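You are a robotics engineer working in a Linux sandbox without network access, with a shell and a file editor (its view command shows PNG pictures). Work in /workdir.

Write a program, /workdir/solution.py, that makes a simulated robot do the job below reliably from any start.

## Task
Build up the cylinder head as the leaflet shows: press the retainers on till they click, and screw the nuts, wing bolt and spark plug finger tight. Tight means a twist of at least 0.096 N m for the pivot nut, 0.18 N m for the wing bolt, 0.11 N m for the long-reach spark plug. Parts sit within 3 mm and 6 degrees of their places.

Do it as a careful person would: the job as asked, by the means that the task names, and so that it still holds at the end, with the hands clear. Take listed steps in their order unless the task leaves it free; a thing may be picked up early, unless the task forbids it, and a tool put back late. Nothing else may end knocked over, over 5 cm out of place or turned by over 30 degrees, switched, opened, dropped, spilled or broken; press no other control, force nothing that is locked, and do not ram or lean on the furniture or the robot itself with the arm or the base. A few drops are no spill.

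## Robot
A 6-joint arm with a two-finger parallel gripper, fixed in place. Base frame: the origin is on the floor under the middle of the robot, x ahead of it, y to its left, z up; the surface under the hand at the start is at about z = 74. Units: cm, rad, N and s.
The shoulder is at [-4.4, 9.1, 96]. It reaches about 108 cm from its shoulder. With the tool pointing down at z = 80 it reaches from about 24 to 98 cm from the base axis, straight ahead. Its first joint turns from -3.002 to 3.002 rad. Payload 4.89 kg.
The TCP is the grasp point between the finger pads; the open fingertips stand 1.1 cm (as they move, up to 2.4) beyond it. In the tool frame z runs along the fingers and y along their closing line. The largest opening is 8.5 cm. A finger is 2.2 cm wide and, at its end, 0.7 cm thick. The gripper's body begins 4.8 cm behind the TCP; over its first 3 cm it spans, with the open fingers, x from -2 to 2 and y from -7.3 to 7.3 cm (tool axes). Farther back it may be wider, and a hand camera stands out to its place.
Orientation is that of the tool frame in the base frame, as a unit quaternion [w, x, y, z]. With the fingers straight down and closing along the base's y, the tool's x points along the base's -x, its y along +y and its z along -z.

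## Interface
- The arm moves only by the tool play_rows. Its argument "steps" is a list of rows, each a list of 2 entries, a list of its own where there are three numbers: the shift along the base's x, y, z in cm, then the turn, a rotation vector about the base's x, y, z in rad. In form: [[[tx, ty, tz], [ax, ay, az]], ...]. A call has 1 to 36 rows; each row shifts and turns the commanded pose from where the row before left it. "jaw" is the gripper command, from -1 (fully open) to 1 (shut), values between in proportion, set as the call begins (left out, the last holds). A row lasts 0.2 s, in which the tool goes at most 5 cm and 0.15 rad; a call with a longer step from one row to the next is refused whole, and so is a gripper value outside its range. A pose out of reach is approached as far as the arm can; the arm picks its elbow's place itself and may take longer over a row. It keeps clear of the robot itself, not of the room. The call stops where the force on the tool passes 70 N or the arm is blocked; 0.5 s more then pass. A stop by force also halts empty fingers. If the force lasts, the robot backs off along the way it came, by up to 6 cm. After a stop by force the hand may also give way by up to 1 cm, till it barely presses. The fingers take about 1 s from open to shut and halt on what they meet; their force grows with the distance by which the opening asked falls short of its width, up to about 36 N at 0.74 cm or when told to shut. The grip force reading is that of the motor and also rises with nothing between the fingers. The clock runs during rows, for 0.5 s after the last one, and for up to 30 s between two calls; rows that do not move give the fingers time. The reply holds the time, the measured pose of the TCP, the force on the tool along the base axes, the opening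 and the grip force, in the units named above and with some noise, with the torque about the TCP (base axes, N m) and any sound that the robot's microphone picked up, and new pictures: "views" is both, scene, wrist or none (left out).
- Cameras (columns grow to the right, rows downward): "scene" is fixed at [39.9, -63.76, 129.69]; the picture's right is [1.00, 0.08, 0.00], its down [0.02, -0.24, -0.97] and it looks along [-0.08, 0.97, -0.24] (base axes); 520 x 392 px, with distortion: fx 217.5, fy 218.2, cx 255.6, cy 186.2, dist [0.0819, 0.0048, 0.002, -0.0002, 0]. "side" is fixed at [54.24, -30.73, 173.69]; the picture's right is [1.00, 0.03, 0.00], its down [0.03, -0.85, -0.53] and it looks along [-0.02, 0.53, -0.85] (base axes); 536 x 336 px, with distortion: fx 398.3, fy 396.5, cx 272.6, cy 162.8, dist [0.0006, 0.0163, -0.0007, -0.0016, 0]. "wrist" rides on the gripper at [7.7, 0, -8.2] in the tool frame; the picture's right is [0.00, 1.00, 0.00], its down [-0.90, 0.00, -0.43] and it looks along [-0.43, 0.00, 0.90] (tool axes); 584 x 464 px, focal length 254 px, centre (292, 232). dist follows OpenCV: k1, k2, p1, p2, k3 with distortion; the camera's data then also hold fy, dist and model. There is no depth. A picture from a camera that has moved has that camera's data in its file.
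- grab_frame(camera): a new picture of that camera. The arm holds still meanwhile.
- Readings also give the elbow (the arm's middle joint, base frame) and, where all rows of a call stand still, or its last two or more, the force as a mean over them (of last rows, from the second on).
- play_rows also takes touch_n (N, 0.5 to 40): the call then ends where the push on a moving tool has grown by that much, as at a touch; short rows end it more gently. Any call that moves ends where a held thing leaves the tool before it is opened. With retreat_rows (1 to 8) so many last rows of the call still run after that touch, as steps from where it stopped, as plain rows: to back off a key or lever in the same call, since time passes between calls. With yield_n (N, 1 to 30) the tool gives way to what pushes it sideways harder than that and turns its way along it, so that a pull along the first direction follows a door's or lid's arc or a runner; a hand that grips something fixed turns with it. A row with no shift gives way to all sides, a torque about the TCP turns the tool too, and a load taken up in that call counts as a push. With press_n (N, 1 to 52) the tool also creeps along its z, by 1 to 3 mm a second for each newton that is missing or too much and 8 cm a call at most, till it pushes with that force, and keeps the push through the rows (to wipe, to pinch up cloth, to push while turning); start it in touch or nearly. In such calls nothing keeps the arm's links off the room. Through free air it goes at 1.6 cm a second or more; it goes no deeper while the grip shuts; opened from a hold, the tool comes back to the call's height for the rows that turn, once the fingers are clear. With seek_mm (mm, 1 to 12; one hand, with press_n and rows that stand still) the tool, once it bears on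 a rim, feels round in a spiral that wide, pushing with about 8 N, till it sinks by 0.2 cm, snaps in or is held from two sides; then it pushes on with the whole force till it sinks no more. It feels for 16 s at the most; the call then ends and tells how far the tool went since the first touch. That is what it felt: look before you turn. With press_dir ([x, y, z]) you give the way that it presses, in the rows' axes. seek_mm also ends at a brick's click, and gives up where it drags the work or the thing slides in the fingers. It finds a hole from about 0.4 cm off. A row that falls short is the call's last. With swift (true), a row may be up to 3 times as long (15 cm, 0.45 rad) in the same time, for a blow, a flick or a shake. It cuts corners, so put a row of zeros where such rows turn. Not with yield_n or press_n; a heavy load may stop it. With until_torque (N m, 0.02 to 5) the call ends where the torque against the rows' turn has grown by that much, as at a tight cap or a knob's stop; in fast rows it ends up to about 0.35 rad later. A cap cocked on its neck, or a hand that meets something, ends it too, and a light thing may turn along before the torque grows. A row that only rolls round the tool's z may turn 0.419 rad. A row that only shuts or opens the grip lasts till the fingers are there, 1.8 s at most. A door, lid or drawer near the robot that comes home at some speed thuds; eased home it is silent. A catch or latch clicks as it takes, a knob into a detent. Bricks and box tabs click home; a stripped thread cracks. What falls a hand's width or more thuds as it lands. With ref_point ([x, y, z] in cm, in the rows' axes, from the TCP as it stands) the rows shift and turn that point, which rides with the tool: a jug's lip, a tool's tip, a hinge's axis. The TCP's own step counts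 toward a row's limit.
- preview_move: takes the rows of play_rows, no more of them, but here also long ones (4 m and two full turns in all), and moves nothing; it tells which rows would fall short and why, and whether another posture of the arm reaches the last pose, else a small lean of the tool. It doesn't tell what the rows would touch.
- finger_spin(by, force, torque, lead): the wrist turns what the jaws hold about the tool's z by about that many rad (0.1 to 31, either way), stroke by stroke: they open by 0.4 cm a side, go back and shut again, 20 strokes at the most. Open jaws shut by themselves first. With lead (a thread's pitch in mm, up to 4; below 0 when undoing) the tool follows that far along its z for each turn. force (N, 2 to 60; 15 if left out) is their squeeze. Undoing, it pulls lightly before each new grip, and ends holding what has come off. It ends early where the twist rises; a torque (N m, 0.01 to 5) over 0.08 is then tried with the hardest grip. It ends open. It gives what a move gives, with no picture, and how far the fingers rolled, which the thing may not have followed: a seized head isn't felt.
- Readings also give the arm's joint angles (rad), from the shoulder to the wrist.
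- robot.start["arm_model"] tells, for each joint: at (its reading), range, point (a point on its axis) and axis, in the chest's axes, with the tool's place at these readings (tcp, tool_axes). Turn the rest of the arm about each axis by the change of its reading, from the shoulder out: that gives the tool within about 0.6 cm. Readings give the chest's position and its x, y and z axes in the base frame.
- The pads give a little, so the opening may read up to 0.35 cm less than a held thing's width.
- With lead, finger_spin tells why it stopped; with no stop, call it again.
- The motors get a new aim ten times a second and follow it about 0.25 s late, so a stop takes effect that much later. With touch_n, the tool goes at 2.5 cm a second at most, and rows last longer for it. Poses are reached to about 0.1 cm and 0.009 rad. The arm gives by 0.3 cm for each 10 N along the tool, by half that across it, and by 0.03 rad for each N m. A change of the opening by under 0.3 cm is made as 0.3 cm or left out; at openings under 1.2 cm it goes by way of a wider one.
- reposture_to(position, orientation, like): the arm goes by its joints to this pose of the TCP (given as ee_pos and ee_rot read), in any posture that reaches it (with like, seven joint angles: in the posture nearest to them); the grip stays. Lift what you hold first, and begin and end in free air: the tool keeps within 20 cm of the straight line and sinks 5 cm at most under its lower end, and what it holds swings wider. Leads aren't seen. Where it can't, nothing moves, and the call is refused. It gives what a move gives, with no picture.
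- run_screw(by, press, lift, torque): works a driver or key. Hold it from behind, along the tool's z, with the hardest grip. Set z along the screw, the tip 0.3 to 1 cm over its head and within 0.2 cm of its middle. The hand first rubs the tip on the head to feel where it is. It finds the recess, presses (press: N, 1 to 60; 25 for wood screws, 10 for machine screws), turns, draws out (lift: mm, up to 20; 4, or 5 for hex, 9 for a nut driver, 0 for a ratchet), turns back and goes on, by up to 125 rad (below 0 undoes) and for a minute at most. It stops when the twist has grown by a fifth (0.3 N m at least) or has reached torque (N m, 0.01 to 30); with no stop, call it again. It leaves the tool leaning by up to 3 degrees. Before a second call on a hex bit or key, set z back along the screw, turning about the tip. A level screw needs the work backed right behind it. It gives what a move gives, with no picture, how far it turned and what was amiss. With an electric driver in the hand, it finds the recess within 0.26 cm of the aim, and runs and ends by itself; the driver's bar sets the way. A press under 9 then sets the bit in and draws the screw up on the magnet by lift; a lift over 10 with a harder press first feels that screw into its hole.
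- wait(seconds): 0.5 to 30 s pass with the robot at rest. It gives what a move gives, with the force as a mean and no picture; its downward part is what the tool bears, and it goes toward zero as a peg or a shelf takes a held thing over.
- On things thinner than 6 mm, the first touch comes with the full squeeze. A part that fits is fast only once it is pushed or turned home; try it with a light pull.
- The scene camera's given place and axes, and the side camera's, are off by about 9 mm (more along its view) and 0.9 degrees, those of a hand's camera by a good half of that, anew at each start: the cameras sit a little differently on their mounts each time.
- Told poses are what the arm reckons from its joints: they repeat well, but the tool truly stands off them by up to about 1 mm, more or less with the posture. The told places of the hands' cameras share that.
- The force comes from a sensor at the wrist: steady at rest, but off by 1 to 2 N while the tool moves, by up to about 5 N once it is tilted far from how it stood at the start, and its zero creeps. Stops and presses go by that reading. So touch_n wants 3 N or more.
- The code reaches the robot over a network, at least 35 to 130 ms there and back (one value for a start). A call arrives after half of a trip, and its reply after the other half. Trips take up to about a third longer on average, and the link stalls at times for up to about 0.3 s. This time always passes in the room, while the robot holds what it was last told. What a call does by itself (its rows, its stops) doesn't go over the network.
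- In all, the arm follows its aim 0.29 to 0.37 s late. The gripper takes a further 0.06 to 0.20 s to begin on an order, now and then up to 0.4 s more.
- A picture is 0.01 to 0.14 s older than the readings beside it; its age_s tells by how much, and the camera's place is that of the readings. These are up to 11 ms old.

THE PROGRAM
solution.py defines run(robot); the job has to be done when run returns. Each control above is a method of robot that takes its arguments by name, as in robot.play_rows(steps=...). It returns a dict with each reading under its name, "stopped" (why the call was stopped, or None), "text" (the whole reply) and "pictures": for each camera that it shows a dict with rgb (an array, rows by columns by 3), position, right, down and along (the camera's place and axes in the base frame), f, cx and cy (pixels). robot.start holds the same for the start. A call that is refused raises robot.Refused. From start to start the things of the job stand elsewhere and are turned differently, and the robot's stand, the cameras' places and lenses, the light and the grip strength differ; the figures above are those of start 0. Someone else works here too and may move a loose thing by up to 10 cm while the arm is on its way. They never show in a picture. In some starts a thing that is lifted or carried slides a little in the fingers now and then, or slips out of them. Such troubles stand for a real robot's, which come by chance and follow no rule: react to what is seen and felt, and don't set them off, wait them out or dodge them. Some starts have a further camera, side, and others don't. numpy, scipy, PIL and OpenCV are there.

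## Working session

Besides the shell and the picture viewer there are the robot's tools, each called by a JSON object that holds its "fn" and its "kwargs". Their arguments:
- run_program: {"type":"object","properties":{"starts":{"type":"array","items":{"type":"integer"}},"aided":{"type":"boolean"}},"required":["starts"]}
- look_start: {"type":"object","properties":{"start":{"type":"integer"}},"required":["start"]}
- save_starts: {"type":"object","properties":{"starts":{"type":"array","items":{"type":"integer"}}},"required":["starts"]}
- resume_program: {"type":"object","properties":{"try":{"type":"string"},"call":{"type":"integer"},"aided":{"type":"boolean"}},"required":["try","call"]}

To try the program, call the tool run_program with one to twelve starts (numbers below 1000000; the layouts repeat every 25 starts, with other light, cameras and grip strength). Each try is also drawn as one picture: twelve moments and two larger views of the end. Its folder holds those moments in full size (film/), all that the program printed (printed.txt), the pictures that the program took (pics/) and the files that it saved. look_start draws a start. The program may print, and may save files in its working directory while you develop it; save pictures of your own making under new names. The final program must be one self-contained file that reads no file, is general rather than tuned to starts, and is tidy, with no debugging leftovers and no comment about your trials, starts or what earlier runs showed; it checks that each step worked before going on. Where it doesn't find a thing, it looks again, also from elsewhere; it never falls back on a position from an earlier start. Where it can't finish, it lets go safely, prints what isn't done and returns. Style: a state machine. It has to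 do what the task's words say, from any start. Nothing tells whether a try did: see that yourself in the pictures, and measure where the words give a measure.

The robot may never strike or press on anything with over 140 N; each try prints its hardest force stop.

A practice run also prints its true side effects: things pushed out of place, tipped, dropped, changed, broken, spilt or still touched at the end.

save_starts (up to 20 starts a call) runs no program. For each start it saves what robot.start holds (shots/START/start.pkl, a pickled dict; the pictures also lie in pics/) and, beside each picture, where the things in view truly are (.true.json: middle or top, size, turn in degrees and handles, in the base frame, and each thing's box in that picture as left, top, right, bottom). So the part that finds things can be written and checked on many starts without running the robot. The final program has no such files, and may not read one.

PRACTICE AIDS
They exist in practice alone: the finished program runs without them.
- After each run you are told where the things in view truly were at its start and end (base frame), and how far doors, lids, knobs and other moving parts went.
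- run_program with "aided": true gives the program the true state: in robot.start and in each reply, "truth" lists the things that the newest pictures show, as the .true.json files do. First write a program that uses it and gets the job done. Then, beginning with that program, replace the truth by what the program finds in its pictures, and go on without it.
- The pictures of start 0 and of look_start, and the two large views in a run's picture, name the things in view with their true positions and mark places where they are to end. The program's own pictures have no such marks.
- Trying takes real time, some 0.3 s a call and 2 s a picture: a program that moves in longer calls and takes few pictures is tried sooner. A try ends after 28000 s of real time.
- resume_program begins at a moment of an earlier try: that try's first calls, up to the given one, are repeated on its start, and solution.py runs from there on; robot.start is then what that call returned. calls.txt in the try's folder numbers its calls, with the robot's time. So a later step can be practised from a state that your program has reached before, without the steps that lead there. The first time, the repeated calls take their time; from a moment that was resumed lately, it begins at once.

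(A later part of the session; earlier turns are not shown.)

```bash
cd /workdir; cat src/60_job*
```

```text
# ---------------------------------------------------------------------------------------------
# The job
# ---------------------------------------------------------------------------------------------

TABLE_GUESS = 74.0
ANY_WAY = 15 * DEG
STROKE_END = 2.7
# Where a part is tried, along the fingers' closing line and across it, till it finds its way in.
PROBES = [(0, 0), (0, 0.16), (0, -0.16), (0.14, 0), (-0.14, 0), (0, 0.33), (0, -0.33),
          (0.16, 0.2), (-0.16, -0.2), (0.16, -0.2), (-0.16, 0.2), (0, 0.5), (0, -0.5)]
MOST_SETBACKS = 12


class Step:
    """A part and its place on the head. Its foot clears everything at 'clear', has to find its way
    in at 'entry', comes to rest at 'rests' (or up to 'slack' higher) and is home at 'ends'."""

    def __init__(self, kind, at, clear, entry, rests, slack, ends, period=ANY_WAY):
        self.kind, self.at, self.period = kind, at, period
        self.clear, self.entry, self.rests, self.slack, self.ends = clear, entry, rests, slack, ends


STEPS = (
    [Step("spring", (VALVE_X, y), STUD_TOP, 13.5, 10.03, 2.0, 10.03) for y in SIDES]
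    + [Step("retainer", (VALVE_X, y), STUD_TOP, 13.5, 12.2, 0.7, 12.13) for y in SIDES]
    + [Step("rod", (SOCKET_X, y), STUD_TOP, 10.6, 3.45, 3.0, 3.45) for y in SIDES]
    + [Step("rocker", (0, y), STUD_TOP, STUD_TOP, 13.6, 1.2, 13.6, FULL) for y in SIDES]
    + [Step("nut", (0, y), STUD_TOP, STUD_TOP, 15.65, 0.5, 15.0) for y in SIDES]
    + [Step("gasket", (0, 0), 16.3, 11.0, 10.9, 0.5, 10.03, np.pi),
       Step("cover", (0, 0), 16.3, 10.9, 10.3, 0.28, 10.3, np.pi),
       Step("bolt", (0, 0), 18.4, 18.4, 11.4, 0.4, 10.75),
       Step("plug", PLUG_HOLE, 8.5, 8.5, 7.15, 0.6, 6.55)])
LARGE = ("head", "rack", "cover", "gasket")


class Wrench:
    """How the fingers turn a threaded part: their tips' height over the table, the part's width
    there, their opening between strokes, the turn of a stroke, the most strokes, the twist to end
    at, the turn after which they fit the part again, their tilt, and how far they follow the part
    down per stroke."""

    def __init__(self, tips, width, opening, stroke, strokes, twist, period=ANY_WAY, tilt=0.0, sink=0.0):
        self.tips, self.width, self.opening = tips, width, opening
        self.stroke, self.strokes, self.twist = stroke, strokes, twist
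        self.period, self.tilt, self.sink = period, tilt, sink


# The plug is run down by its insulator and tightened by its hexagon, which is close to the cover.
WRENCHES = {
    "nut": [Wrench(15.3, 1.7, 2.8, 300 * DEG, 13, 0.22, 60 * DEG)],
    "bolt": [Wrench(19.62, 0.4, 4.6, 180 * DEG, 19, 0.34, np.pi, sink=0.06)],
    "plug": [Wrench(12.75, 1.1, 2.1, 305 * DEG, 7, 0.07),
             Wrench(9.5, 2.1, 3.2, 56 * DEG, 6, 0.25, tilt=12 * DEG)],
}

# Where the camera looks down from, in the head's frame, and how the hand is turned there.
SURVEY_HEIGHT = 30.0
INSPECTION_HEIGHT = 26.0
ALL_ROUND = (-135, -45, 45, 135)
SURVEY_SPOTS = ([(x, y, 0) for x, row in ((-25, (15, -15, -40)), (-5, (-40, -15, 15)), (12, (15, -15, -40)))
                 for y in row]
                + [(10, -50, 90), (10, -28, 90), (10, -8, 90), (10, 18, -90),
                   (-15, 18, -90), (-15, -8, -90), (-15, -28, -90), (-15, -48, 90)])
HEAD_SPOTS = [(-14, -2, 0), (0, 14, -90), (13, 3, -135), (13, -7, 135), (0, -19, 90)]
OUTER_SPOTS = [(-45, 25, 0), (-45, -15, 0), (-45, -55, 0), (-10, -68, 45), (-10, 42, -45)]
WORK_AREA = ((-3, -15, 0), 52)


class State(enum.Enum):
    ORIENT = enum.auto()
    SURVEY = enum.auto()
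    CHOOSE = enum.auto()
    SEARCH = enum.auto()
    EXAMINE = enum.auto()
    LOOK = enum.auto()
    FETCH = enum.auto()
    PUT = enum.auto()
    FASTEN = enum.auto()
    CHECK = enum.auto()
    RECOVER = enum.auto()
    SET_DOWN = enum.auto()
    FINISH = enum.auto()
    DONE = enum.auto()


class Job:
    """The state machine. Each state is the method of its name, and gives the next state."""

    def __init__(self, robot):
        self.arm = Arm(robot)
        self.bench = Bench(TABLE_GUESS)
        self.planner = Planner(self.arm, self.bench)
        self.eyes = Eyes(self.arm, self.bench)
        self.steps = list(STEPS)
        self.views, self.bench_record, self.head_record = [], [], []
        self.part = self.grasp = self.place = self.held = self.lost = None
        self.fast = False
        self.setback, self.setbacks = None, 0
        self.resume = State.ORIENT

    def run(self):
        state = State.ORIENT
        while state is not State.DONE:
            try:
                state = getattr(self, state.name.lower())()
            except Setback as setback:
                self.setback, self.setbacks = setback, self.setbacks + 1
                state = State.RECOVER if self.setbacks < MOST_SETBACKS + 3 else State.FINISH

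    # ----- Moving and looking -----

    def travel(self, goal, opening=MAX_OPENING):
        self.arm.play(self.planner.route(goal, opening), rest=1, jaw=self.arm.jaw(opening))

    def carry(self, goal):
        load = apply(self.held, self.part.points())
        self.arm.play(self.planner.route(goal, self.arm.width, [self.part], load), rest=1)

    def look_from(self, pose, opening=MAX_OPENING):
        self.travel(pose, opening)
        return self.eyes.snap()

    def look_down(self, point, yaw, opening=MAX_OPENING):
        return self.look_from(self.planner.viewpoint(point, yaw, opening), opening)

    def over(self, part):
        """The point from where the camera sees a part well."""
        return np.r_[part.middle[:2], part.top + 15 + 0.8 * part.shape.radius]

    def tour(self, origin, spots):
        yaw = azimuth(origin[:3, 0])
        return [self.look_down(apply(origin, (x, y, SURVEY_HEIGHT)), yaw + turn * DEG) for x, y, turn in spots]

    def look_round(self, point, rolls):
        """Views with the hand straight over a point and the camera on several sides of it."""
        straight = self.arm.kinematics.solve([frame(hand(0), point)])[2][0]
        rolls = sorted(rolls, reverse=self.arm.roll > 0)
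        return [self.look_from(frame(hand(straight - roll * DEG), point)) for roll in rolls]

    def record(self, views):
        """The views, each with the things as they stand in it."""
        stock = [Thing(thing.kind, thing.pose) for thing in self.bench.things]
        return [(view, stock) for view in views]

    def missing(self):
        """The kinds of the things that the job needs and whose places are not known."""
        needed = collections.Counter([step.kind for step in STEPS] + ["head", "rack"])
        return list((needed - collections.Counter(thing.kind for thing in self.bench.things)).elements())

    def take_stock(self, kinds, views, centre, half, fallen=True):
        """Adds to the bench those things of the kinds that the views show."""
        bench, eyes = self.bench, self.eyes
        eyes.find([kind for kind in kinds if kind in LARGE], views, centre, half, 0.35, fallen)
        if bench.all("gasket") and not bench.all("stand"):
            bench.things.append(Thing("stand", shifted(bench.all("gasket")[0].pose, -STAND_HEIGHT * UP)))
        for kind in SHAFTS:
            for place in self.rack_holes(kind):
                if kind in kinds and kind in self.missing():
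                    eyes.find_at(Thing(kind, place.pose), views)
        small = [kind for kind in self.missing() if kind in kinds and kind not in LARGE]
        eyes.find(small, views, centre, half, 0.18, fallen)

    def feel_table(self):
        """Touches the table lightly, as pictures leave its height open by a centimetre or so.
        Two spots have to agree, for something may have been put down on one of them."""
        rises = []
        for spot in self.planner.free_spots(2.0, self.arm.pose[:3, 3]):
            touching = frame(hand(azimuth(spot)), spot + fingertip(1.0) * UP)
            self.travel(shifted(touching, 7 * UP), 1.0)
            if self.arm.feel(shifted(touching, (min(rises, default=2.2) + 0.8) * UP), 0.4):
                self.arm.slide(APPROACH * UP)
                continue
            if self.arm.feel(shifted(touching, -3 * UP)):
                rises.append(self.arm.pose[2, 3] - touching[2, 3])
            self.arm.slide(APPROACH * UP)
            lowest = sorted(rises)[:2]
            if len(lowest) == 2 and lowest[1] - lowest[0] < 0.2:
                self.eyes.raise_bench(np.mean(lowest))
                return
        raise Setback("the table is not where the pictures show it")

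    # ----- Places -----

    def seat(self):
        """The place of the present step's part."""
        step = self.steps[0]
        pose = self.bench.head.pose @ level(*step.at, step.rests)
        if step.kind == "bolt":
            pose[:2, 3] = apply(self.bench.all("cover")[0].pose, (0, 0, 8))[:2]
        return Place("seat", pose, step.period, step.clear - step.rests, step.entry - step.rests, step.slack)

    def rack_holes(self, kind):
        """The rack's free holes for a part of that kind."""
        foot = 1.1 if kind == "plug" else 0.0
        poses = [rack.pose @ level(*at, foot) for rack in self.bench.all("rack") for at in RACK_HOLES.get(kind, ())]
        return [Place("rack", pose, ANY_WAY, 3 - foot, 3 - foot, 0.8) for pose in poses
                if all(gap(pose, other.pose) > 0.6 or not other.upright for other in self.bench.all(kind))]

    def plan(self):
        """Chooses a grasp, and where to bring the part with it: to its seat if that can be done,
        else into the rack or to a spot on the table from where it can."""
        planner, part = self.planner, self.part
        goals = [self.seat()] + ([] if part.upright else self.rack_holes(part.kind))
        found = planner.choose(part, planner.easy_grasps(part), goals)
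        for least in (LEAST_ROOM, BRUSHING):
            grasps = [] if found else planner.grasps(part, False, least)
            found = (found or planner.choose_rest(part, grasps, goals)
                     or planner.choose(part, planner.grasps(part, True, least), goals)
                     or planner.choose_rest(part, grasps, goals, righting=False))
        if found is None:
            raise Setback(f"the {NAMES[part.kind]} cannot be taken where it is")
        self.grasp, self.place = found

    # ----- States -----

    def orient(self):
        """Looks over the bench from high up till it has found the head and the leaflet behind it."""
        arm, bench, eyes = self.arm, self.bench, self.eyes
        first, height = azimuth(arm.pose[:3, 3]), max(arm.pose[2, 3], TABLE_GUESS + 38)
        further = sorted(np.arange(-60, 61, 30) * DEG, key=lambda bearing: abs(bearing - first))
        self.views = [eyes.snap()]
        for bearing in [first] + further[1:]:
            side = -DEG if bearing > 0 else DEG
            self.views += [self.look_from(frame(hand(bearing + side * yaw),
                                                radius * heading(bearing + side * aside) + height * UP))
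                           for radius, aside, yaw in ((55, 0, 0), (70, 10, 60))]
            bench.things = []
            bench.table = calibrate(eyes.camera, self.views) or TABLE_GUESS
            if (eyes.find(["head"], self.views, 65 * heading(bearing), 50, 0.4)
                    and eyes.find(["leaflet"], self.views, bench.head.middle, 60, 0.7)):
                head, leaflet = bench.things
                head.pose = max((head.pose @ level(0, 0, 0, k * np.pi / 2) for k in range(4)),
                                key=lambda pose: pose[:3, 0] @ leaflet.pose[:3, 0])
                return State.SURVEY
        raise Setback("the cylinder head was not found")

    def survey(self):
        """Looks at the whole work area, learns how the camera sits, and finds all things."""
        bench, eyes = self.bench, self.eyes
        head, leaflet = bench.things
        views = self.tour(head.pose, SURVEY_SPOTS)
        close = self.look_round(apply(head.pose, (0, 0, STUD_TOP + 6)), ALL_ROUND)
        table = calibrate(eyes.camera, self.views + views + close) or bench.table
        leaflet.pose, bench.table = shifted(leaflet.pose, (table - bench.table) * UP), table
        eyes.settle(leaflet, eyes.best_views(leaflet, self.views + views), 1.0)
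        self.views, bench.things = [], [leaflet]
        self.take_stock(self.missing(), views + close, apply(head.pose, WORK_AREA[0]), WORK_AREA[1], False)
        if not bench.all("head"):
            raise Setback("the cylinder head was not found")
        eyes.settle(bench.head, close, 0.1)
        bench.outline_area()
        self.feel_table()
        self.bench_record = self.record(views)
        self.head_record = self.record(self.look_round(apply(head.pose, INSPECTION_HEIGHT * UP), ALL_ROUND))
        self.resume, self.setbacks = State.CHOOSE, 0
        return State.SEARCH if self.missing() else State.CHOOSE

    def choose(self):
        """Takes the nearest part for the leaflet's next step."""
        self.resume = State.CHOOSE
        if not self.steps or self.setbacks >= MOST_SETBACKS:
            return State.FINISH
        parts = self.bench.loose(self.steps[0].kind)
        if not parts:
            return State.SEARCH
        if self.part not in parts:
            self.part = min(parts, key=lambda part: gap(part.pose, self.bench.head.pose))
        return State.LOOK

    def search(self):
        """Looks over the work area for what is missing. A lost part may lie on anything, so for it
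        earlier pictures are taken again to see what has changed."""
        bench, eyes, kind = self.bench, self.eyes, self.steps[0].kind
        centre, half = apply(bench.head.pose, WORK_AREA[0]), WORK_AREA[1]
        spot, self.lost, self.resume = self.lost, None, State.CHOOSE
        if spot is None:
            spots = SURVEY_SPOTS + HEAD_SPOTS + OUTER_SPOTS * (self.setbacks > 1)
            views = self.tour(bench.head.pose @ level(*(3 * heading(2.4 * self.setbacks))), spots)
            half += 18 * (self.setbacks > 1)
        else:
            record = [entry for entry in self.bench_record + self.head_record
                      if self.planner.clearance([entry[0].tool], MAX_OPENING)[0] > 1]
            views = [self.look_from(before.tool) for before, _ in record]
        eyes.review(views)
        known = bench.all(kind)
        if spot is not None:
            self.take_stock([other for other in self.missing() if other != kind], views, centre, half)
            eyes.find_askew(kind, [Change(*entry, view, bench) for entry, view in zip(record, views)], spot)
        self.take_stock(self.missing(), views, centre, half)
        found = [thing for thing in bench.all(kind) if thing not in known]
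        if found:
            self.part = found[0]
            return State.EXAMINE
        if spot is None and not bench.loose(kind):
            raise Setback(f"the {NAMES[kind]} was not found")
        return State.CHOOSE if spot is None else State.SEARCH

    def examine(self):
        """Looks at a part from all round to see how it lies."""
        part, point = self.part, self.part.middle
        self.resume = State.CHOOSE
        yaws = azimuth(point) + np.array(sorted(ALL_ROUND, reverse=self.arm.roll < 0)) * DEG
        views = [self.look_down(self.over(part) - 7 * heading(yaw), yaw) for yaw in yaws]
        if self.eyes.identify(part, views) < 0.28:
            self.bench.mirages.append(point)
            return self.lose(point)
        self.views = views
        return State.FETCH

    def lose(self, point):
        """Gives up the part's place. Till it is found the hand keeps well above the head, where it may lie."""
        bench, part = self.bench, self.part
        bench.things.remove(part)
        if np.hypot(*(point - bench.head.middle)[:2]) < 12 + part.shape.radius:
            cover = Shape([prism(oblong(6, 6.5), 0, STUD_TOP + 1.3 * part.shape.radius)])
            bench.unseen = [Thing("unseen", bench.head.pose, cover)]
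        self.setback, self.setbacks = Setback(f"the {NAMES[part.kind]} is lost"), self.setbacks + 1
        self.part, self.held, self.lost = None, None, point
        return State.SEARCH if self.setbacks < MOST_SETBACKS else State.FINISH

    def look(self):
        """Looks from above whether the part is still where it was."""
        part = self.part
        yaw, aside = azimuth(part.middle), 5 if part.upright and part.kind in SHAFTS else 0
        self.views = [self.look_down(self.over(part) - aside * heading(yaw), yaw)]
        return State.FETCH if self.eyes.confirm(part, self.views) else self.lose(part.middle)

    def fetch(self):
        """Looks at the part from close by till the hand stands right for it, grips it and lifts it."""
        arm, part, self.resume = self.arm, self.part, State.EXAMINE
        self.bench.unseen = []
        for looks in itertools.count():
            self.plan()
            ready = shifted(self.grasp.pose, APPROACH * UP)
            if looks == 3 or looks and len(line(arm.pose, ready, 0.7)) <= 2:
                break
            self.views.append(self.look_from(ready, self.grasp.opening))
            if not self.eyes.confirm(part, self.views):
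                raise Setback(f"the {NAMES[part.kind]} is not as it seemed")
        grasp = self.grasp
        self.travel(ready, grasp.opening)
        if arm.feel(shifted(grasp.pose, UP), 0.4) or arm.feel(grasp.pose, 0.15):
            if arm.pose[2, 3] > grasp.pose[2, 3] + 0.25:
                part.failed_grasps.append(grasp.pose)
                raise Setback(f"the fingers met something beside the {NAMES[part.kind]}")
            arm.slide(0.12 * UP)
        arm.set_jaws(0)
        if not max(0.2, grasp.hold.width - 0.8) < arm.width < grasp.hold.width + 0.5:
            part.failed_grasps.append(grasp.pose)
            raise Setback(f"the fingers did not close on the {NAMES[part.kind]}")
        self.held = grasp.centred(inverse(arm.pose) @ part.pose)
        if arm.slide(4 * UP, 0.5, touch_n=15):
            self.held = None
            raise Setback(f"the {NAMES[part.kind]} is caught")
        return State.PUT

    def put(self):
        """Carries the part over its place, lowers it in, and lets go unless it is to be turned."""
        arm, part, place = self.arm, self.part, self.place
        poses = self.planner.placements(part, self.grasp, self.held, place)
        if not poses:
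            raise Setback(f"there is no room to put the {NAMES[part.kind]} down")
        self.carry(shifted(poses[0], (place.clear + HOVER) * UP) @ inverse(self.held))
        arm.sounds = []
        self.insert(poses[0])
        part.pose = shifted(poses[0], -LET_GO * UP) if place.name == "table" else poses[0]
        if place.name == "seat" and part.kind in ("nut", "plug") and self.grasp.hold.fits == "upright":
            self.start_thread()
        self.held, self.setback, part.askew = None, None, False
        arm.set_jaws(self.grasp.release)
        arm.slide(-RETREAT * arm.pose[:3, 2], 0.7)
        if self.setbacks >= MOST_SETBACKS:
            return State.FINISH
        return {"seat": State.FASTEN, "rack": State.LOOK, "table": State.EXAMINE}[place.name]

    def insert(self, pose):
        """Lowers the held part to the pose; where it meets a rim, tries again a little aside."""
        arm, height = self.arm, self.place.entry
        self.held = self.eyes.in_hand(self.part, self.held, self.grasp.hold, isinstance(self.setback, Missed))
        axes = rot(azimuth(arm.pose[:3, 1]) * UP)
        for along, across in PROBES:
            tool = shifted(pose, axes @ (along, across, 0)) @ inverse(self.held)
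            if not any(arm.feel(shifted(tool, (height + rise) * UP), rise / 2 + 0.05) for rise in (0.7, 0.3)):
                arm.feel(shifted(tool, -0.6 * UP), force=TOUCH if self.place.name == "table" else FIRM_TOUCH)
            if arm.width < 0.15:
                raise Slip("the part slipped out of the fingers")
            height = (arm.pose @ self.held)[2, 3] - pose[2, 3]
            if height < self.place.slack:
                return
            arm.slide(0.9 * UP, 0.3)
        raise Missed(f"the {NAMES[self.part.kind]} did not go into its place")

    def start_thread(self):
        """Turns the held part back and then on, under a light push, till a pull no longer lifts it."""
        arm = self.arm
        for _ in range(3):
            yaw = azimuth(arm.pose[:3, 0])
            for end in (-STROKE_END, STROKE_END):
                arm.turn(end - arm.roll, arm.pose[:3, 3], 0.3, press_n=TOUCH)
            self.part.pose = self.part.pose @ level(0, 0, 0, azimuth(arm.pose[:3, 0]) - yaw)
            if arm.feel(shifted(arm.pose, 0.9 * UP)):
                return
            arm.feel(shifted(arm.pose, -1.4 * UP))
        raise Missed(f"the {NAMES[self.part.kind]} does not take its thread")

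    def fasten(self):
        """Presses a retainer home, or screws a threaded part down."""
        self.resume, self.fast = State.CHECK, False
        if self.part.kind == "retainer":
            self.fast = self.press()
        elif self.part.kind in WRENCHES:
            for wrench in WRENCHES[self.part.kind]:
                tight = self.screw(wrench)
            self.fast = tight
        else:
            self.fast = True
        return State.CHECK

    def press(self):
        """Pushes the retainer down its stem with the fingertips. Tells whether it clicked."""
        arm = self.arm
        top = self.part.pose[:3, 3] + 1.07 * UP
        touching = frame(hand(tilt_and_yaw(arm.pose)[1]), top + fingertip(1.1) * UP)
        arm.set_jaws(1.1)
        arm.go(shifted(touching, 1.2 * UP))
        unloaded = arm.force[2]
        arm.feel(shifted(touching, -0.5 * UP))
        while (not arm.heard("snap") and abs(arm.force[2] - unloaded) < 52
               and arm.pose[2, 3] > touching[2, 3] - 0.8):
            arm.slide(-0.25 * UP, 0.13, rest=2)
        arm.slide(6 * UP, 0.7)
        return arm.heard("snap")

    def wrench_pose(self, wrench):
        """The tool pose at which a stroke begins."""
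        pose = self.part.pose
        tips = np.r_[pose[:2, 3], self.bench.table + wrench.tips]
        if wrench.tilt:
            rotation = hand(azimuth(self.bench.head.pose[:3, 1]) + wrench.stroke / 2, -wrench.tilt)
            return frame(rotation, tips + 0.55 * UP - 1.9 * rotation[:, 2])
        origin = tips + fingertip(2.0) * UP
        yaws = azimuth(pose[:3, 0]) + np.arange(0, FULL, wrench.period)
        poses = [frame(hand(yaw), origin) for yaw in yaws]
        rolls = self.arm.kinematics.solve(poses)[2]
        return poses[np.argmin(abs(rolls - (STROKE_END - wrench.stroke)) + 9 * (abs(rolls) > STROKE_END))]

    def screw(self, wrench):
        """Turns the part in strokes. Tells whether it took the wrench's twist."""
        arm, name = self.arm, NAMES[self.part.kind]
        last = self.wrench_pose(wrench)
        rise = max(0, self.part.pose[2, 3] - self.bench.table - self.steps[0].ends) if wrench.sink else 0
        start = shifted(last, rise * UP)
        self.travel(shifted(start, 6 * UP), wrench.opening)
        if arm.feel(shifted(start, UP), 0.3) or arm.feel(start, 0.2):
            raise Setback(f"the fingers did not get round the {name}")
        unloaded = arm.twist(4)
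        tight = False
        for _ in range(wrench.strokes):
            arm.set_jaws(0)
            if arm.width < 0.6 * wrench.width:
                raise Setback(f"the {name} is not on its thread")
            tight = self.wind(wrench, wrench.stroke if wrench.tilt else STROKE_END - arm.roll, unloaded)
            arm.set_jaws(wrench.opening)
            if tight:
                break
            rise = max(0, rise - wrench.sink)
            start = shifted(last, rise * UP)
            arm.turn(-wrench.stroke, self.pivot(wrench), 0.14 if wrench.tilt else 0.4)
            arm.go(start if wrench.tilt else frame(hand(tilt_and_yaw(arm.pose)[1]), start[:3, 3]))
        arm.slide(6 * UP, 0.8)
        return tight

    def pivot(self, wrench):
        return self.part.pose[:3, 3] if wrench.tilt else self.arm.pose[:3, 3]

    def wind(self, wrench, angle, unloaded):
        """One stroke: quickly till the part resists, then bit by bit. Tells whether it is tight."""
        arm, end, careful, twist = self.arm, self.arm.roll + angle, 0, 0.0
        while end - arm.roll > 0.08:
            if not careful:
                step = 0.05 if wrench.tilt else 0.3
                careful = 6 * arm.turn(end - arm.roll, self.pivot(wrench), step, until_torque=0.06)
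                continue
            arm.turn(0.035 if twist > wrench.twist / 2 else 0.06, self.pivot(wrench), 0.1)
            before, twist = twist, arm.torque - unloaded
            if min(before, twist) > wrench.twist:
                return True
            careful -= twist < 0.05
        return False

    def check(self):
        """Looks whether the part sits where it should."""
        part, step, name = self.part, self.steps[0], NAMES[self.part.kind]
        goal = shifted(part.pose, (self.bench.table + step.ends - part.pose[2, 3]) * UP)
        point = np.r_[part.middle[:2], self.bench.table + INSPECTION_HEIGHT]
        views = self.look_round(point, (-90, 0) if part.kind == "plug" else ALL_ROUND)
        turns = (0, *TWINS.get(part.kind, ())) if part.kind in (*WRENCHES, "rocker") else (0,)
        starts = [goal @ level(0, 0, rise, turn * DEG) for turn in turns for rise in (0, 0.6)]
        if self.eyes.inspect(part, views, starts) < {"rod": 0.15, "plug": 0.25}.get(part.kind, 0.35):
            return self.lose(part.middle)
        offset = part.middle - apply(goal, part.shape.middle)
        turn = rotvec(part.pose[:3, :3] @ goal[:3, :3].T) * [1, 1, part.kind not in WRENCHES]
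        in_line = np.hypot(*offset[:2]) < 0.3 and np.linalg.norm(turn) < min(3 + self.setbacks, 5) * DEG
        if in_line and part.kind in (*WRENCHES, "retainer") and not (self.fast and offset[2] < 0.4):
            part.pose, self.resume = shifted(part.pose, -offset * [1, 1, 0]), State.FASTEN
            raise Setback(f"the {name} is not fast")
        if not in_line or offset[2] > (0.9 if part.kind == "rod" else 0.3):
            self.resume = State.CHOOSE
            raise Setback(f"the {name} does not sit right")
        if part.kind != "cover":
            part.pose = goal
        part.fitted, self.setbacks, self.bench.mirages = True, 0, []
        self.head_record = self.record(views)
        self.steps.pop(0)
        return State.CHOOSE

    def recover(self):
        """Gets the hand clear after a setback, and takes the step up again."""
        arm = self.arm
        if self.held is None:
            arm.set_jaws(max(arm.opening, arm.width + 0.8))
            arm.slide(APPROACH * UP, 0.7)
            return self.resume if self.setbacks < MOST_SETBACKS else State.FINISH
        pose = arm.pose @ self.held
        if isinstance(self.setback, Slip):
            self.held, self.resume = None, State.CHOOSE
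            arm.slide(3 * UP)
            if self.setbacks >= MOST_SETBACKS:
                return State.FINISH
            if self.place.name == "seat" and gap(pose, self.place.pose) < 1.2:
                self.part.pose, self.fast = self.place.pose, False
                return State.CHECK
            return self.lose(apply(pose, self.part.shape.middle))
        arm.slide(max(2.0, self.place.pose[2, 3] + self.place.clear + HOVER - pose[2, 3]) * UP, 0.5)
        return State.PUT if self.setbacks % 2 and self.setbacks < MOST_SETBACKS else State.SET_DOWN

    def set_down(self):
        """Chooses a spot on the table for a part that is to be taken afresh."""
        self.part.pose = self.arm.pose @ self.held
        for place in self.planner.rests(self.part):
            if self.planner.placements(self.part, self.grasp, self.held, place):
                self.place = place
                break
        return State.PUT

    def finish(self):
        """Takes the hand clear, and tells what is not done."""
        if self.steps:
            print(f"Not done, as {self.setback}:", ", ".join(NAMES[step.kind] for step in self.steps))
        try:
            self.arm.slide(max(0, self.bench.table + 34 - self.arm.pose[2, 3]) * UP, 2.0)
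        except Setback:
            pass
        return State.DONE


def run(robot):
    Job(robot).run()
```

```bash
cd /workdir; cat src/10* src/20* src/30*
```

```text
"""Builds up a cylinder head as its leaflet shows, guided by the wrist camera and by touch.

Lengths are in cm and angles in rad. A pose is a 4 x 4 matrix in the robot's base frame.
"""
import collections
import copy
import enum
import itertools

import cv2
import numpy as np
from scipy import fft
from scipy.ndimage import distance_transform_edt, maximum_filter1d
from scipy.optimize import least_squares
from scipy.spatial.transform import Rotation

# ---------------------------------------------------------------------------------------------
# Poses
# ---------------------------------------------------------------------------------------------

DEG = np.pi / 180
FULL = 2 * np.pi
UP = np.array([0.0, 0.0, 1.0])


def frame(rotation=None, origin=(0, 0, 0)):
    pose = np.eye(4)
    if rotation is not None:
        pose[:3, :3] = rotation
    pose[:3, 3] = origin
    return pose


def rot(vector):
    return cv2.Rodrigues(np.asarray(vector, float))[0]


def rotvec(rotation):
    return Rotation.from_matrix(rotation).as_rotvec()


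def level(x, y, z, yaw=0.0):
    """An upright pose."""
    return frame(rot(yaw * UP), (x, y, z))


def shifted(pose, shift):
    return frame(pose[:3, :3], pose[:3, 3] + shift)


def turned(pose, vector, pivot):
    """The pose turned by a rotation vector about a point."""
    rotation = rot(vector)
    return frame(rotation @ pose[:3, :3], pivot + rotation @ (pose[:3, 3] - pivot))


def inverse(pose):
    return frame(pose[:3, :3].T, -pose[:3, :3].T @ pose[:3, 3])


def apply(pose, points):
    return np.asarray(points, float) @ pose[:3, :3].T + pose[:3, 3]


def apply_each(poses, points):
    return points @ poses[:, :3, :3].transpose(0, 2, 1) + poses[:, None, :3, 3]


def unit(vectors):
    return vectors / np.maximum(np.linalg.norm(vectors, axis=-1, keepdims=True), 1e-9)


def wrap(angle):
    return (angle + np.pi) % (2 * np.pi) - np.pi


def azimuth(vector):
    return np.arctan2(vector[1], vector[0])


def heading(angle):
    return np.array([np.cos(angle), np.sin(angle), 0.0])


def swing(source, target):
    """The smallest rotation vector that takes one unit vector to another."""
    axis = np.cross(source, target)
    return unit(axis) * np.arctan2(np.linalg.norm(axis), np.dot(source, target))


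def gap(a, b):
    """The level distance between two poses."""
    return np.hypot(*(a[:2, 3] - b[:2, 3]))


def hand(yaw, lean=0.0, roll=0.0):
    """A tool orientation: fingers down and closing along y, then leant about the closing line
    (camera upward if positive), rolled across it and turned about the vertical."""
    return rot(yaw * UP) @ rot([roll, 0, 0]) @ rot([0, lean, 0]) @ np.diag([-1.0, 1.0, -1.0])


def tilt_and_yaw(pose):
    tilt = swing(-UP, pose[:3, 2])
    return tilt, azimuth(-(rot(-tilt) @ pose[:3, 0]))


def line(a, b, step, angle=0.1):
    """Poses from a (left out) to b along a straight line, for small changes of orientation."""
    shift, turn = b[:3, 3] - a[:3, 3], rotvec(b[:3, :3] @ a[:3, :3].T)
    count = int(max(1, np.ceil(np.linalg.norm(shift) / step), np.ceil(np.linalg.norm(turn) / angle)))
    return [frame(rot(turn * s) @ a[:3, :3], a[:3, 3] + shift * s)
            for s in np.arange(1, count + 1) / count]


class Setback(Exception):
    """A step did not go as planned; the job tries again from a safe state."""


class Missed(Setback):
    """The held part did not find its way in."""


class Slip(Setback):
    """The held part left the fingers."""


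# ---------------------------------------------------------------------------------------------
# The arm
# ---------------------------------------------------------------------------------------------

MAX_OPENING = 8.5
PAD_HALF_WIDTH = 1.1
PAD_THICKNESS = 0.7
ROLL_LIMIT = 2.88
TOUCH = 4.0
FIRM_TOUCH = 9.0
CAMERA_PLACE = np.array([7.7, 0.0, -8.2])
STILL = [[0.0, 0.0, 0.0], [0.0, 0.0, 0.0]]


def fingertip(opening):
    """How far the fingertips stand beyond the TCP."""
    return np.interp(opening, [0, 1, 2, 3, 4, 5, 7, 8.5],
                     [2.41, 2.45, 2.44, 2.36, 2.25, 2.10, 1.63, 1.10])


def finger_balls(opening):
    """Balls (x, y, z, radius) in the tool frame that cover the fingers and their links."""
    tip, half = fingertip(opening), opening / 2
    balls = []
    for back, thickness in ((0, 0.7), (0.7, 1.1), (1.5, 1.1), (2.3, 1.2), (3.1, 1.3), (3.9, 1.7)):
        balls += [(x, half + y, tip - back, 0.0)
                  for x in np.linspace(-PAD_HALF_WIDTH, PAD_HALF_WIDTH, 5) for y in (0, thickness)]
    share = opening / MAX_OPENING
    outer = np.linspace((half + 2.5, tip - 5.1), (5.5 + 0.9 * share, -6.8 - 1.5 * share), 6)
    inner = np.linspace((0.9, half + 0.9, tip - 4.6), (1.35, 1.3, -8.2), 5)
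    balls += [(x, y, z, 0.85) for y, z in outer for x in (-0.7, 0.7)]
    balls += [(side * x, y, z, 0.8) for x, y, z in inner for side in (-1, 1)]
    balls = np.array(balls)
    return np.vstack([balls, balls * [1, -1, 1, 1]])


BODY_BALLS = np.array(
    [(0, y, -7.0, 2.3) for y in (-3.6, -1.8, 0, 1.8, 3.6)]
    + [(0, 0, z, 4.4) for z in np.arange(-9.5, -20, -2.0)]
    + [(0, 0, z, 5.2) for z in (-21, -24, -27)]
    + [(8.5, 0, -9.7, 3.2), (5.5, 0, -11, 2.4)])


class Kinematics:
    """Closed-form joint angles of the arm in the posture that it starts in."""

    def __init__(self, start):
        model = start["arm_model"]
        origin, axes = np.array(start["chest position"]), np.array(start["chest axes"])
        points = origin + np.array(model["point"]) @ axes
        joint_axes = np.array(model["axis"]) @ axes
        side = joint_axes[1]

        def span(a, b):
            return np.linalg.norm(np.cross(points[a] - points[b], side))

        self.base = points[0]
        self.upper, self.fore = span(3, 1), span(4, 3)
        self.fore_offset = (points[4] - points[0]) @ side
        self.offset = (points[6] - points[0]) @ side
        self.wrist = (points[5] - points[6]) @ joint_axes[5]
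        self.tool = (origin + np.array(model["tcp"]) @ axes - points[5]) @ joint_axes[6]

    def solve(self, poses):
        """For each pose: is it well within reach, the first and last joint, and balls on the arm."""
        poses = np.asarray(poses).reshape(-1, 4, 4)
        across, along = poses[:, :3, 0], poses[:, :3, 2]
        centre = poses[:, :3, 3] - self.tool * along - self.base
        radius = np.maximum(np.hypot(centre[:, 0], centre[:, 1]), self.offset)
        first = np.arctan2(centre[:, 1], centre[:, 0]) - np.arcsin(self.offset / radius)
        out = np.stack([np.cos(first), np.sin(first), 0 * first], 1)
        side = np.cross(UP, out)
        link = unit(np.cross(side, along))
        wrist = centre + self.wrist * link
        forward, height = (wrist * out).sum(1), wrist[:, 2]
        reach = np.hypot(forward, height)
        last = np.arctan2((np.cross(link, across) * along).sum(1), (link * across).sum(1))
        fine = ((reach < self.upper + self.fore - 0.6) & (reach > 19) & (forward > 10)
                & (abs(last) < ROLL_LIMIT) & (abs((side * along).sum(1)) < 0.9))
        cosine = (self.upper ** 2 + reach ** 2 - self.fore ** 2) / (2 * self.upper * reach)
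        lift = (np.arctan2(forward, height) - np.arccos(np.clip(cosine, -1, 1)))[:, None]
        elbow = self.upper * (np.sin(lift) * out + np.cos(lift) * UP) + self.fore_offset * side
        fore_end = wrist + (self.fore_offset - self.offset) * side
        centres = [wrist, wrist + 2.5 * link, (wrist + centre) / 2, centre - 2.5 * link,
                   (wrist + fore_end) / 2, fore_end - 2 * side]
        centres += [fore_end + share * (elbow - fore_end) for share in (0, 0.15, 0.3, 0.5)]
        return fine, first, last, np.stack(centres, 1) + self.base


class Arm:
    """Plays poses as rows and keeps the newest readings."""

    def __init__(self, robot):
        self.robot = robot
        self.kinematics = Kinematics(robot.start)
        self.sounds = []
        self.read(robot.start)
        self.opening = self.width

    def read(self, reply):
        w, x, y, z = reply["ee_rot"]
        self.reply = reply
        self.pose = frame(Rotation.from_quat([x, y, z, w]).as_matrix(), reply["ee_pos"])
        self.width, self.roll = reply["width"], reply["joint angles"][-1]
        self.torque = reply["torque"][2]
        self.force = np.array(reply.get("mean force", reply["wrist_force"]))
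        self.sounds += [text for text in reply.get("text", "").splitlines() if text.startswith("heard")]

    def heard(self, sound):
        return any(sound in text for text in self.sounds)

    def call(self, rows, **options):
        """One call of play_rows. Tells whether it stopped early."""
        try:
            self.read(self.robot.play_rows(steps=rows, **options))
        except self.robot.Refused as refusal:
            raise Setback(f"a move was refused: {refusal}") from refusal
        stopped = self.reply["stopped"] or ""
        if "left the tool" in stopped:
            raise Slip("the part slipped out of the fingers")
        if "out of reach" in self.reply["text"]:
            raise Setback("a pose was out of reach")
        return bool(stopped)

    def play(self, poses, rest=0, **options):
        """Goes through the poses, one to a row. Tells whether a touch or a twist ended the move."""
        rows, aim = [], self.pose
        for pose in poses:
            shift = np.round(pose[:3, 3] - aim[:3, 3], 2)
            turn = np.round(rotvec(pose[:3, :3] @ aim[:3, :3].T), 4)
            aim = frame(rot(turn) @ aim[:3, :3], aim[:3, 3] + shift)
            rows.append([shift.tolist(), turn.tolist()])
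        rows += [STILL] * rest
        for first in range(0, len(rows), 36):
            if self.call(rows[first:first + 36], **options):
                if "touch_n" not in options and "until_torque" not in options:
                    raise Setback("the arm was stopped on its way")
                return True
        return False

    def go(self, pose, step=1.0, **options):
        return self.play(line(self.pose, pose, step), **options)

    def slide(self, shift, step=1.0, **options):
        return self.go(shifted(self.pose, shift), step, **options)

    def feel(self, pose, step=0.12, force=TOUCH):
        """Creeps toward a pose. Tells whether it touched something on the way."""
        return self.go(pose, step, touch_n=force)

    def turn(self, angle, pivot, step, **options):
        """Turns the tool clockwise about a vertical axis."""
        angles = np.linspace(0, angle, int(abs(angle) / step) + 2)[1:]
        return self.play([turned(self.pose, -part * UP, pivot) for part in angles], **options)

    def rest(self, rows=3, **options):
        self.call([STILL] * rows, **options)

    def jaw(self, opening):
        """The gripper command for an opening."""
        self.opening = float(np.clip(opening, 0, MAX_OPENING))
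        return 1 - 2 * self.opening / MAX_OPENING

    def set_jaws(self, opening):
        """Opens or shuts the fingers and waits till they stand still."""
        self.rest(1, jaw=self.jaw(opening))
        for _ in range(4):
            before = self.width
            if abs(before - self.opening) < 0.12:
                return
            self.rest(1)
            if abs(self.width - before) < 0.06:
                return

    def twist(self, readings):
        """The torque about the vertical, at rest."""
        values = []
        for _ in range(readings):
            self.rest(1)
            values.append(self.torque)
        return np.mean(values)

    def picture(self):
        self.rest(1, views="wrist")
        return self.reply["pictures"]["wrist"]
# ---------------------------------------------------------------------------------------------
# Shapes
# ---------------------------------------------------------------------------------------------


class Solid:
    """A convex body between two level outlines. The camera looks for its edges unless it is
    'plain'; a 'mark' is only a line on another body."""

    def __init__(self, bottom, top, z0, z1, role="body"):
        self.low = np.c_[bottom, np.full(len(bottom), z0)]
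        self.high = np.c_[top, np.full(len(top), z1)]
        self.role = role
        self.round = False

    def moved(self, pose):
        self.low, self.high = apply(pose, self.low), apply(pose, self.high)
        return self

    def faces(self):
        """The normals of the sides, the bottom and the top, and a point on each."""
        sides = unit(np.cross(np.roll(self.low, -1, 0) - self.low, self.high - self.low))
        up = unit(np.cross(self.low, np.roll(self.low, -1, 0)).sum(0))
        return np.vstack([sides, -up, up]), np.vstack([self.low, self.low[0], self.high[0]])

    def edges(self, spacing):
        """Rows of a point on an edge, the edge's direction and the normals of its two faces."""
        *sides, down, up = self.faces()[0]
        lines = []
        for k, side in enumerate(sides):
            following = (k + 1) % len(sides)
            lines.append((self.high[k], self.high[following], side, up))
            if self.role == "body":
                lines.append((self.low[k], self.low[following], side, down))
                lines.append((self.low[k], self.high[k], sides[k - 1], side))
        rows = []
        for a, b, first, second in lines:
            count = int(np.linalg.norm(b - a) / spacing + 0.7)
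            rows += [(a + (b - a) * (k + 0.5) / count, unit(b - a), first, second) for k in range(count)]
        return rows


def polygon(width, sides):
    """The outline of a regular polygon, by its width across the flats."""
    angles = (np.arange(sides) + 0.5) * 2 * np.pi / sides
    return width / 2 / np.cos(np.pi / sides) * np.c_[np.cos(angles), np.sin(angles)]


def oblong(half_x, half_y, corner=0.0):
    """The outline of a rectangle with rounded corners."""
    steps = np.linspace(0, np.pi / 2, 4) if corner else [0.0]
    return np.array([np.array([sx * (half_x - corner), sy * (half_y - corner)])
                     + corner * heading(k * np.pi / 2 + step)[:2]
                     for k, (sx, sy) in enumerate([(1, 1), (-1, 1), (-1, -1), (1, -1)]) for step in steps])


def prism(outline, z0, z1, at=(0, 0), role="body"):
    outline = np.add(outline, at)
    return Solid(outline, outline, z0, z1, role)


def drum(width, z0, z1, at=(0, 0), top=None, role="body"):
    sides = 20 if width > 1 else 16
    solid = Solid(polygon(width, sides) + at, polygon(top or width, sides) + at, z0, z1, role)
    solid.round = True
    return solid


def mark(outline, z, at=(0, 0)):
    return prism(outline, z - 0.01, z, at, "mark")


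def hole(width, z, at=(0, 0)):
    return mark(polygon(width, 12 if width > 0.7 else 8), z, at)


class Shape:
    """Solids joined to one thing, with points along the edges that a camera can see of it."""

    def __init__(self, solids, spacing=0.25, margin=0.0):
        self.margin = margin
        self.bodies = [solid for solid in solids if solid.role != "mark"]
        faces = [solid.faces() for solid in self.bodies]
        self.normals = np.vstack([normals for normals, _ in faces])
        self.offsets = np.concatenate([(normals * points).sum(1) for normals, points in faces])
        self.firsts = np.cumsum([0] + [len(normals) for normals, _ in faces[:-1]])
        self.corners = [np.vstack([solid.low, solid.high]) for solid in self.bodies]
        low = np.array([corners.min(0) for corners in self.corners])
        high = np.array([corners.max(0) for corners in self.corners])
        self.centres, self.halves = (low + high) / 2, (high - low) / 2
        self.round = np.array([solid.round for solid in self.bodies])
        self.middle = (low.min(0) + high.max(0)) / 2
        self.radius = np.linalg.norm(np.vstack(self.corners) - self.middle, axis=1).max()
        edges, marks = [np.array([row for solid in solids if solid.role == role
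                                  for row in solid.edges(spacing)]).reshape(-1, 4, 3)
                        for role in ("body", "mark")]
        point, _, first, second = edges.transpose(1, 0, 2)
        buried = sum(self.contains(point + 0.02 * way) for way in (first + second, first - second, second - first))
        self.edges = np.vstack([edges[buried % 2 == 0], marks])
        self.on_body = np.arange(len(self.edges)) < len(self.edges) - len(marks)

    def contains(self, points):
        heights = points @ self.normals.T - self.offsets
        return (np.maximum.reduceat(heights, self.firsts, 1) < 0).any(1)

    def hides(self, points, eye):
        """Whether the shape stands between each point and the eye."""
        near = points @ self.normals.T - self.offsets + 0.02
        far = eye @ self.normals.T - self.offsets + 0.02
        share = near / np.where(near == far, 1e-9, near - far)
        enter = np.where(near > 0, np.where(far > 0, 2, share), 0)
        leave = np.where(far > 0, share, 1)
        return (np.maximum.reduceat(enter, self.firsts, 1) < np.minimum.reduceat(leave, self.firsts, 1)).any(1)

    def outline(self, eye):
        """Which edge points show from the eye: creases, and the contours of round faces."""
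        point, _, first, second = self.edges.transpose(1, 0, 2)
        a, b = ((eye - point) * first).sum(1) > 0, ((eye - point) * second).sum(1) > 0
        shown = np.flatnonzero(np.where((first * second).sum(1) > 0.8, a != b, a | b))
        return shown[~self.hides(point[shown], eye)]

    def distance(self, points):
        """How far each point is from the boxes and drums round the bodies; negative inside."""
        offset = np.abs(points[..., None, :] - self.centres)
        excess = offset - self.halves
        radial = np.hypot(offset[..., 0], offset[..., 1]) - self.halves[:, 0]
        excess[..., 0] = np.where(self.round, radial, excess[..., 0])
        excess[..., 1] = np.where(self.round, -99, excess[..., 1])
        each = np.linalg.norm(np.maximum(excess, 0), axis=-1) + np.minimum(excess.max(-1), 0)
        return each.min(-1) - self.margin


# ---------------------------------------------------------------------------------------------
# What stands on the bench
# ---------------------------------------------------------------------------------------------

# The head's frame has its origin on the table under the centre post, x toward the valves and the
# plug hole toward -y. A part's frame has its origin at the end that goes on first and its z upward
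# when fitted; a rocker's x points to its tapered end.
SIDES = (-2.6, 2.6)
VALVE_X, SOCKET_X = 2.6, -2.4
PLUG_HOLE = (0.0, -9.0)
STUD_TOP = 16.0
RACK_HOLES = {"rod": [(0, 7.45), (0, 2.95)], "bolt": [(0, -2.03)], "plug": [(0, -7.32)]}
STAND_HEIGHT = 1.4
LEAFLET_SLOPE = 54 * DEG
WING = np.array([(0.3, 8.2), (1.1, 8.2), (1.75, 8.95), (1.73, 9.72), (1.0, 9.76), (0.3, 9.05)])
STANDING = frame()
ON_EDGE = frame(rot([np.pi / 2, 0, 0]))

SHAPES = {
    "spring": Shape([drum(2.21, 0, 2.37), hole(1.68, 2.37)]),
    "retainer": Shape([drum(1.7, 0, 0.3, role="plain"), drum(2.31, 0.3, 1.07), hole(0.7, 1.07)]),
    "nut": Shape([prism(polygon(1.66, 6), 0.03, 1.14), hole(0.95, 1.2), hole(1.6, 1.2)]),
    "rod": Shape([drum(0.55, 0.2, 10.25)], 0.32),
    "rocker": Shape([drum(1.87, 0, 1.33), drum(1.5, 0, 1.33, (-2.42, 0)), hole(0.97, 1.33),
                     prism([(-2.42, -0.74), (0, -0.74), (0, 0.74), (-2.42, 0.74)], 0, 1.33),
                     prism([(0, -0.85), (3.13, -0.41), (3.13, 0.41), (0, 0.85)], 0, 1.33)]),
    "gasket": Shape([prism(oblong(0.35, 5.3), 0, 0.27, (x, 0), "plain") for x in (-5.03, 5.03)]
                    + [prism(oblong(4.9, 0.35), 0, 0.27, (0, y), "plain") for y in (-5.45, 5.45)]
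                    + [mark(oblong(5.39, 5.8, 0.8), 0.28), mark(oblong(4.68, 5.09, 0.55), 0.28)], 0.45),
    "cover": Shape([Solid(oblong(5.36, 5.76, 0.7), oblong(4.74, 5.14, 0.7), 0, 6.5),
                    prism(oblong(1.68, 2.3, 0.6), 6.5, 8.07), hole(0.7, 8.07)], 0.35),
    "bolt": Shape([drum(0.58, 0, 7.75), drum(1.62, 7.75, 7.95), drum(1.06, 7.95, 9.0)]
                  + [prism(WING, -0.2, 0.2).moved(level(0, 0, 0, yaw) @ ON_EDGE) for yaw in (0, np.pi)]),
    "plug": Shape([drum(1.35, 0, 1.87), drum(1.92, 1.87, 2.95), prism(polygon(2.1, 6), 2.95, 4.02),
                   drum(1.3, 4.02, 7.2, top=1.02), drum(0.45, 7.2, 8.1)]),
    "head": Shape([prism(oblong(7, 10), 0, 0.65, (0, -2.2)),
                   prism(oblong(5.1, 5.5, 1), 0.65, 9.4, role="plain"),
                   prism(oblong(5.38, 5.78), 9.4, 10.03), drum(1.78, 10.03, 12.03), hole(1.3, 12.03),
                   mark(oblong(4.62, 5.02, 0.5), 10.7), mark(oblong(4.42, 4.82, 0.3), 10.7),
                   prism(oblong(3.2, 3.2), 0.65, 6, (0, -8.2), "plain"),
                   prism(oblong(1.9, 2.9), 6, 8.47, (0, -7.9), "plain"), hole(1.5, 8.47, PLUG_HOLE),
                   prism(oblong(3, 1.5), 2.5, 8.5, (0, 6.5), "plain")]
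                  + [drum(1.1, 0.65, 1.2, (x, y), role="plain") for x in (-6.1, 6.1) for y in (-11.15, 6.8)]
                  + [solid for y in SIDES for solid in (
                      drum(1.3, 10, 10.55, (SOCKET_X, y), role="plain"), hole(1.0, 10.6, (SOCKET_X, y)),
                      drum(1.4, 10, 13.6, (0, y), role="plain"), drum(0.78, 13.6, STUD_TOP, (0, y)),
                      drum(0.6, 10, 13.5, (VALVE_X, y), role="plain"))], 0.3),
    "rack": Shape([prism(oblong(1.67, 9.46), 0, 3), hole(0.72, 3, *RACK_HOLES["bolt"]),
                   hole(1.5, 3, *RACK_HOLES["plug"])], 0.3),
    "stand": Shape([prism(oblong(6, 4.3), 0, STAND_HEIGHT, role="plain")]),
    "leaflet": Shape([prism(oblong(16.4, 21), -25, 0, (16.4, 0), "plain"),
                      mark(oblong(16.4, 21), 0.01, (16.4, 0))], 1.0, margin=0.5),
}
NAMES = {"spring": "valve spring", "retainer": "spring retainer", "rod": "push rod", "rocker": "rocker arm",
         "nut": "pivot nut", "gasket": "cover gasket", "cover": "rocker cover", "bolt": "wing bolt",
         "plug": "spark plug"}
SHAFTS = ("rod", "bolt", "plug")
REVERSIBLE = ("spring", "rod", "rocker", "nut", "gasket")


def grounded(kind, rotation, lift=0.0):
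    """The pose in which a part, turned so, just touches the ground."""
    return frame(rotation, (lift - (np.vstack(SHAPES[kind].corners) @ rotation[2]).min()) * UP)


def lying(kind, roll=0.0, lift=0.0):
    """A part's pose on its side, with its top end toward +x. The bolt rests on its collar."""
    pitch = 4.8 * DEG if kind == "bolt" else 0.0
    return grounded(kind, rot([0, np.pi / 2 - pitch, 0]) @ rot(roll * UP), lift)


def overturned(kind):
    return grounded(kind, rot([np.pi, 0, 0]))


class Thing:
    """Something on the bench. It is askew if it need not lie flat on the table."""

    def __init__(self, kind, pose, shape=None, askew=False):
        self.kind, self.pose = kind, pose
        self.shape = shape or SHAPES[kind]
        self.fitted, self.askew = False, askew
        self.failed_grasps = []

    @property
    def middle(self):
        return apply(self.pose, self.shape.middle)

    @property
    def upright(self):
        return self.pose[2, 2] > 0.95

    @property
    def on_its_side(self):
        return abs(self.pose[2, 2]) < 0.7

    @property
    def upside_down(self):
        return self.pose[2, 2] <= -0.7

    @property
    def roll(self):
        """How a thing on its side is turned about its own axis."""
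        return azimuth(self.pose[2, :2] * (-1, 1))

    @property
    def bottom(self):
        return apply(self.pose, np.vstack(self.shape.corners))[:, 2].min()

    @property
    def top(self):
        return apply(self.pose, np.vstack(self.shape.corners))[:, 2].max()

    def points(self):
        """Points all over the thing's bodies, in its own frame."""
        return np.vstack([np.linspace(solid.low, solid.high, int(np.ptp(corners[:, 2]) / 1.5) + 2)
                          [:, ::4 if solid.round else 1].reshape(-1, 3)
                          for solid, corners in zip(self.shape.bodies, self.shape.corners)])

    def distance(self, points):
        return self.shape.distance(apply(inverse(self.pose), points))

    def hides(self, points, eye):
        back = inverse(self.pose)
        return self.shape.hides(apply(back, points), apply(back, eye))


class Bench:
    """The table's height, the things found on it and the outline of the area that they cover."""

    def __init__(self, table):
        self.table = table
        self.things, self.unseen, self.mirages = [], [], []
        self.area = None

    def all(self, kind):
        return [thing for thing in self.things if thing.kind == kind]

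    def loose(self, kind):
        return [thing for thing in self.all(kind) if not thing.fitted]

    @property
    def head(self):
        return self.all("head")[0]

    def outline_area(self):
        """Notes the area among the things, which is sure to be on the table."""
        spots = [thing.pose[:2, 3] for thing in self.things]
        self.area = cv2.convexHull(np.array(spots, np.float32))

    def room_round(self, thing):
        """How near the thing comes to another one; negative if they overlap."""
        return self.distance(apply(thing.pose, thing.points()), [thing, *self.unseen]).min()

    def admits(self, thing):
        """Whether the thing can be where it seems to be. A shaft may stand in a hole, and other
        parts may sit round the head's studs."""
        if thing.kind in SHAFTS and thing.upright:
            return True
        apart = self.distance(thing.middle[None], [thing, *self.all("head"), *self.unseen])[0]
        return (apart > 0.15 and self.room_round(thing) > -0.55 and thing.bottom > self.table - 0.4
                and all(np.linalg.norm(thing.middle - point) > 1.5 for point in self.mirages))

    def distance(self, points, skip=(), limit=9.0):
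        """How far each point is from the nearest thing, up to a limit."""
        nearest = np.full(np.shape(points)[:-1], limit)
        for thing in self.things + self.unseen:
            if thing not in skip:
                close = np.linalg.norm(points - thing.middle, axis=-1) < thing.shape.radius + limit
                nearest[close] = np.minimum(nearest[close], thing.distance(points[close]))
        return nearest
```

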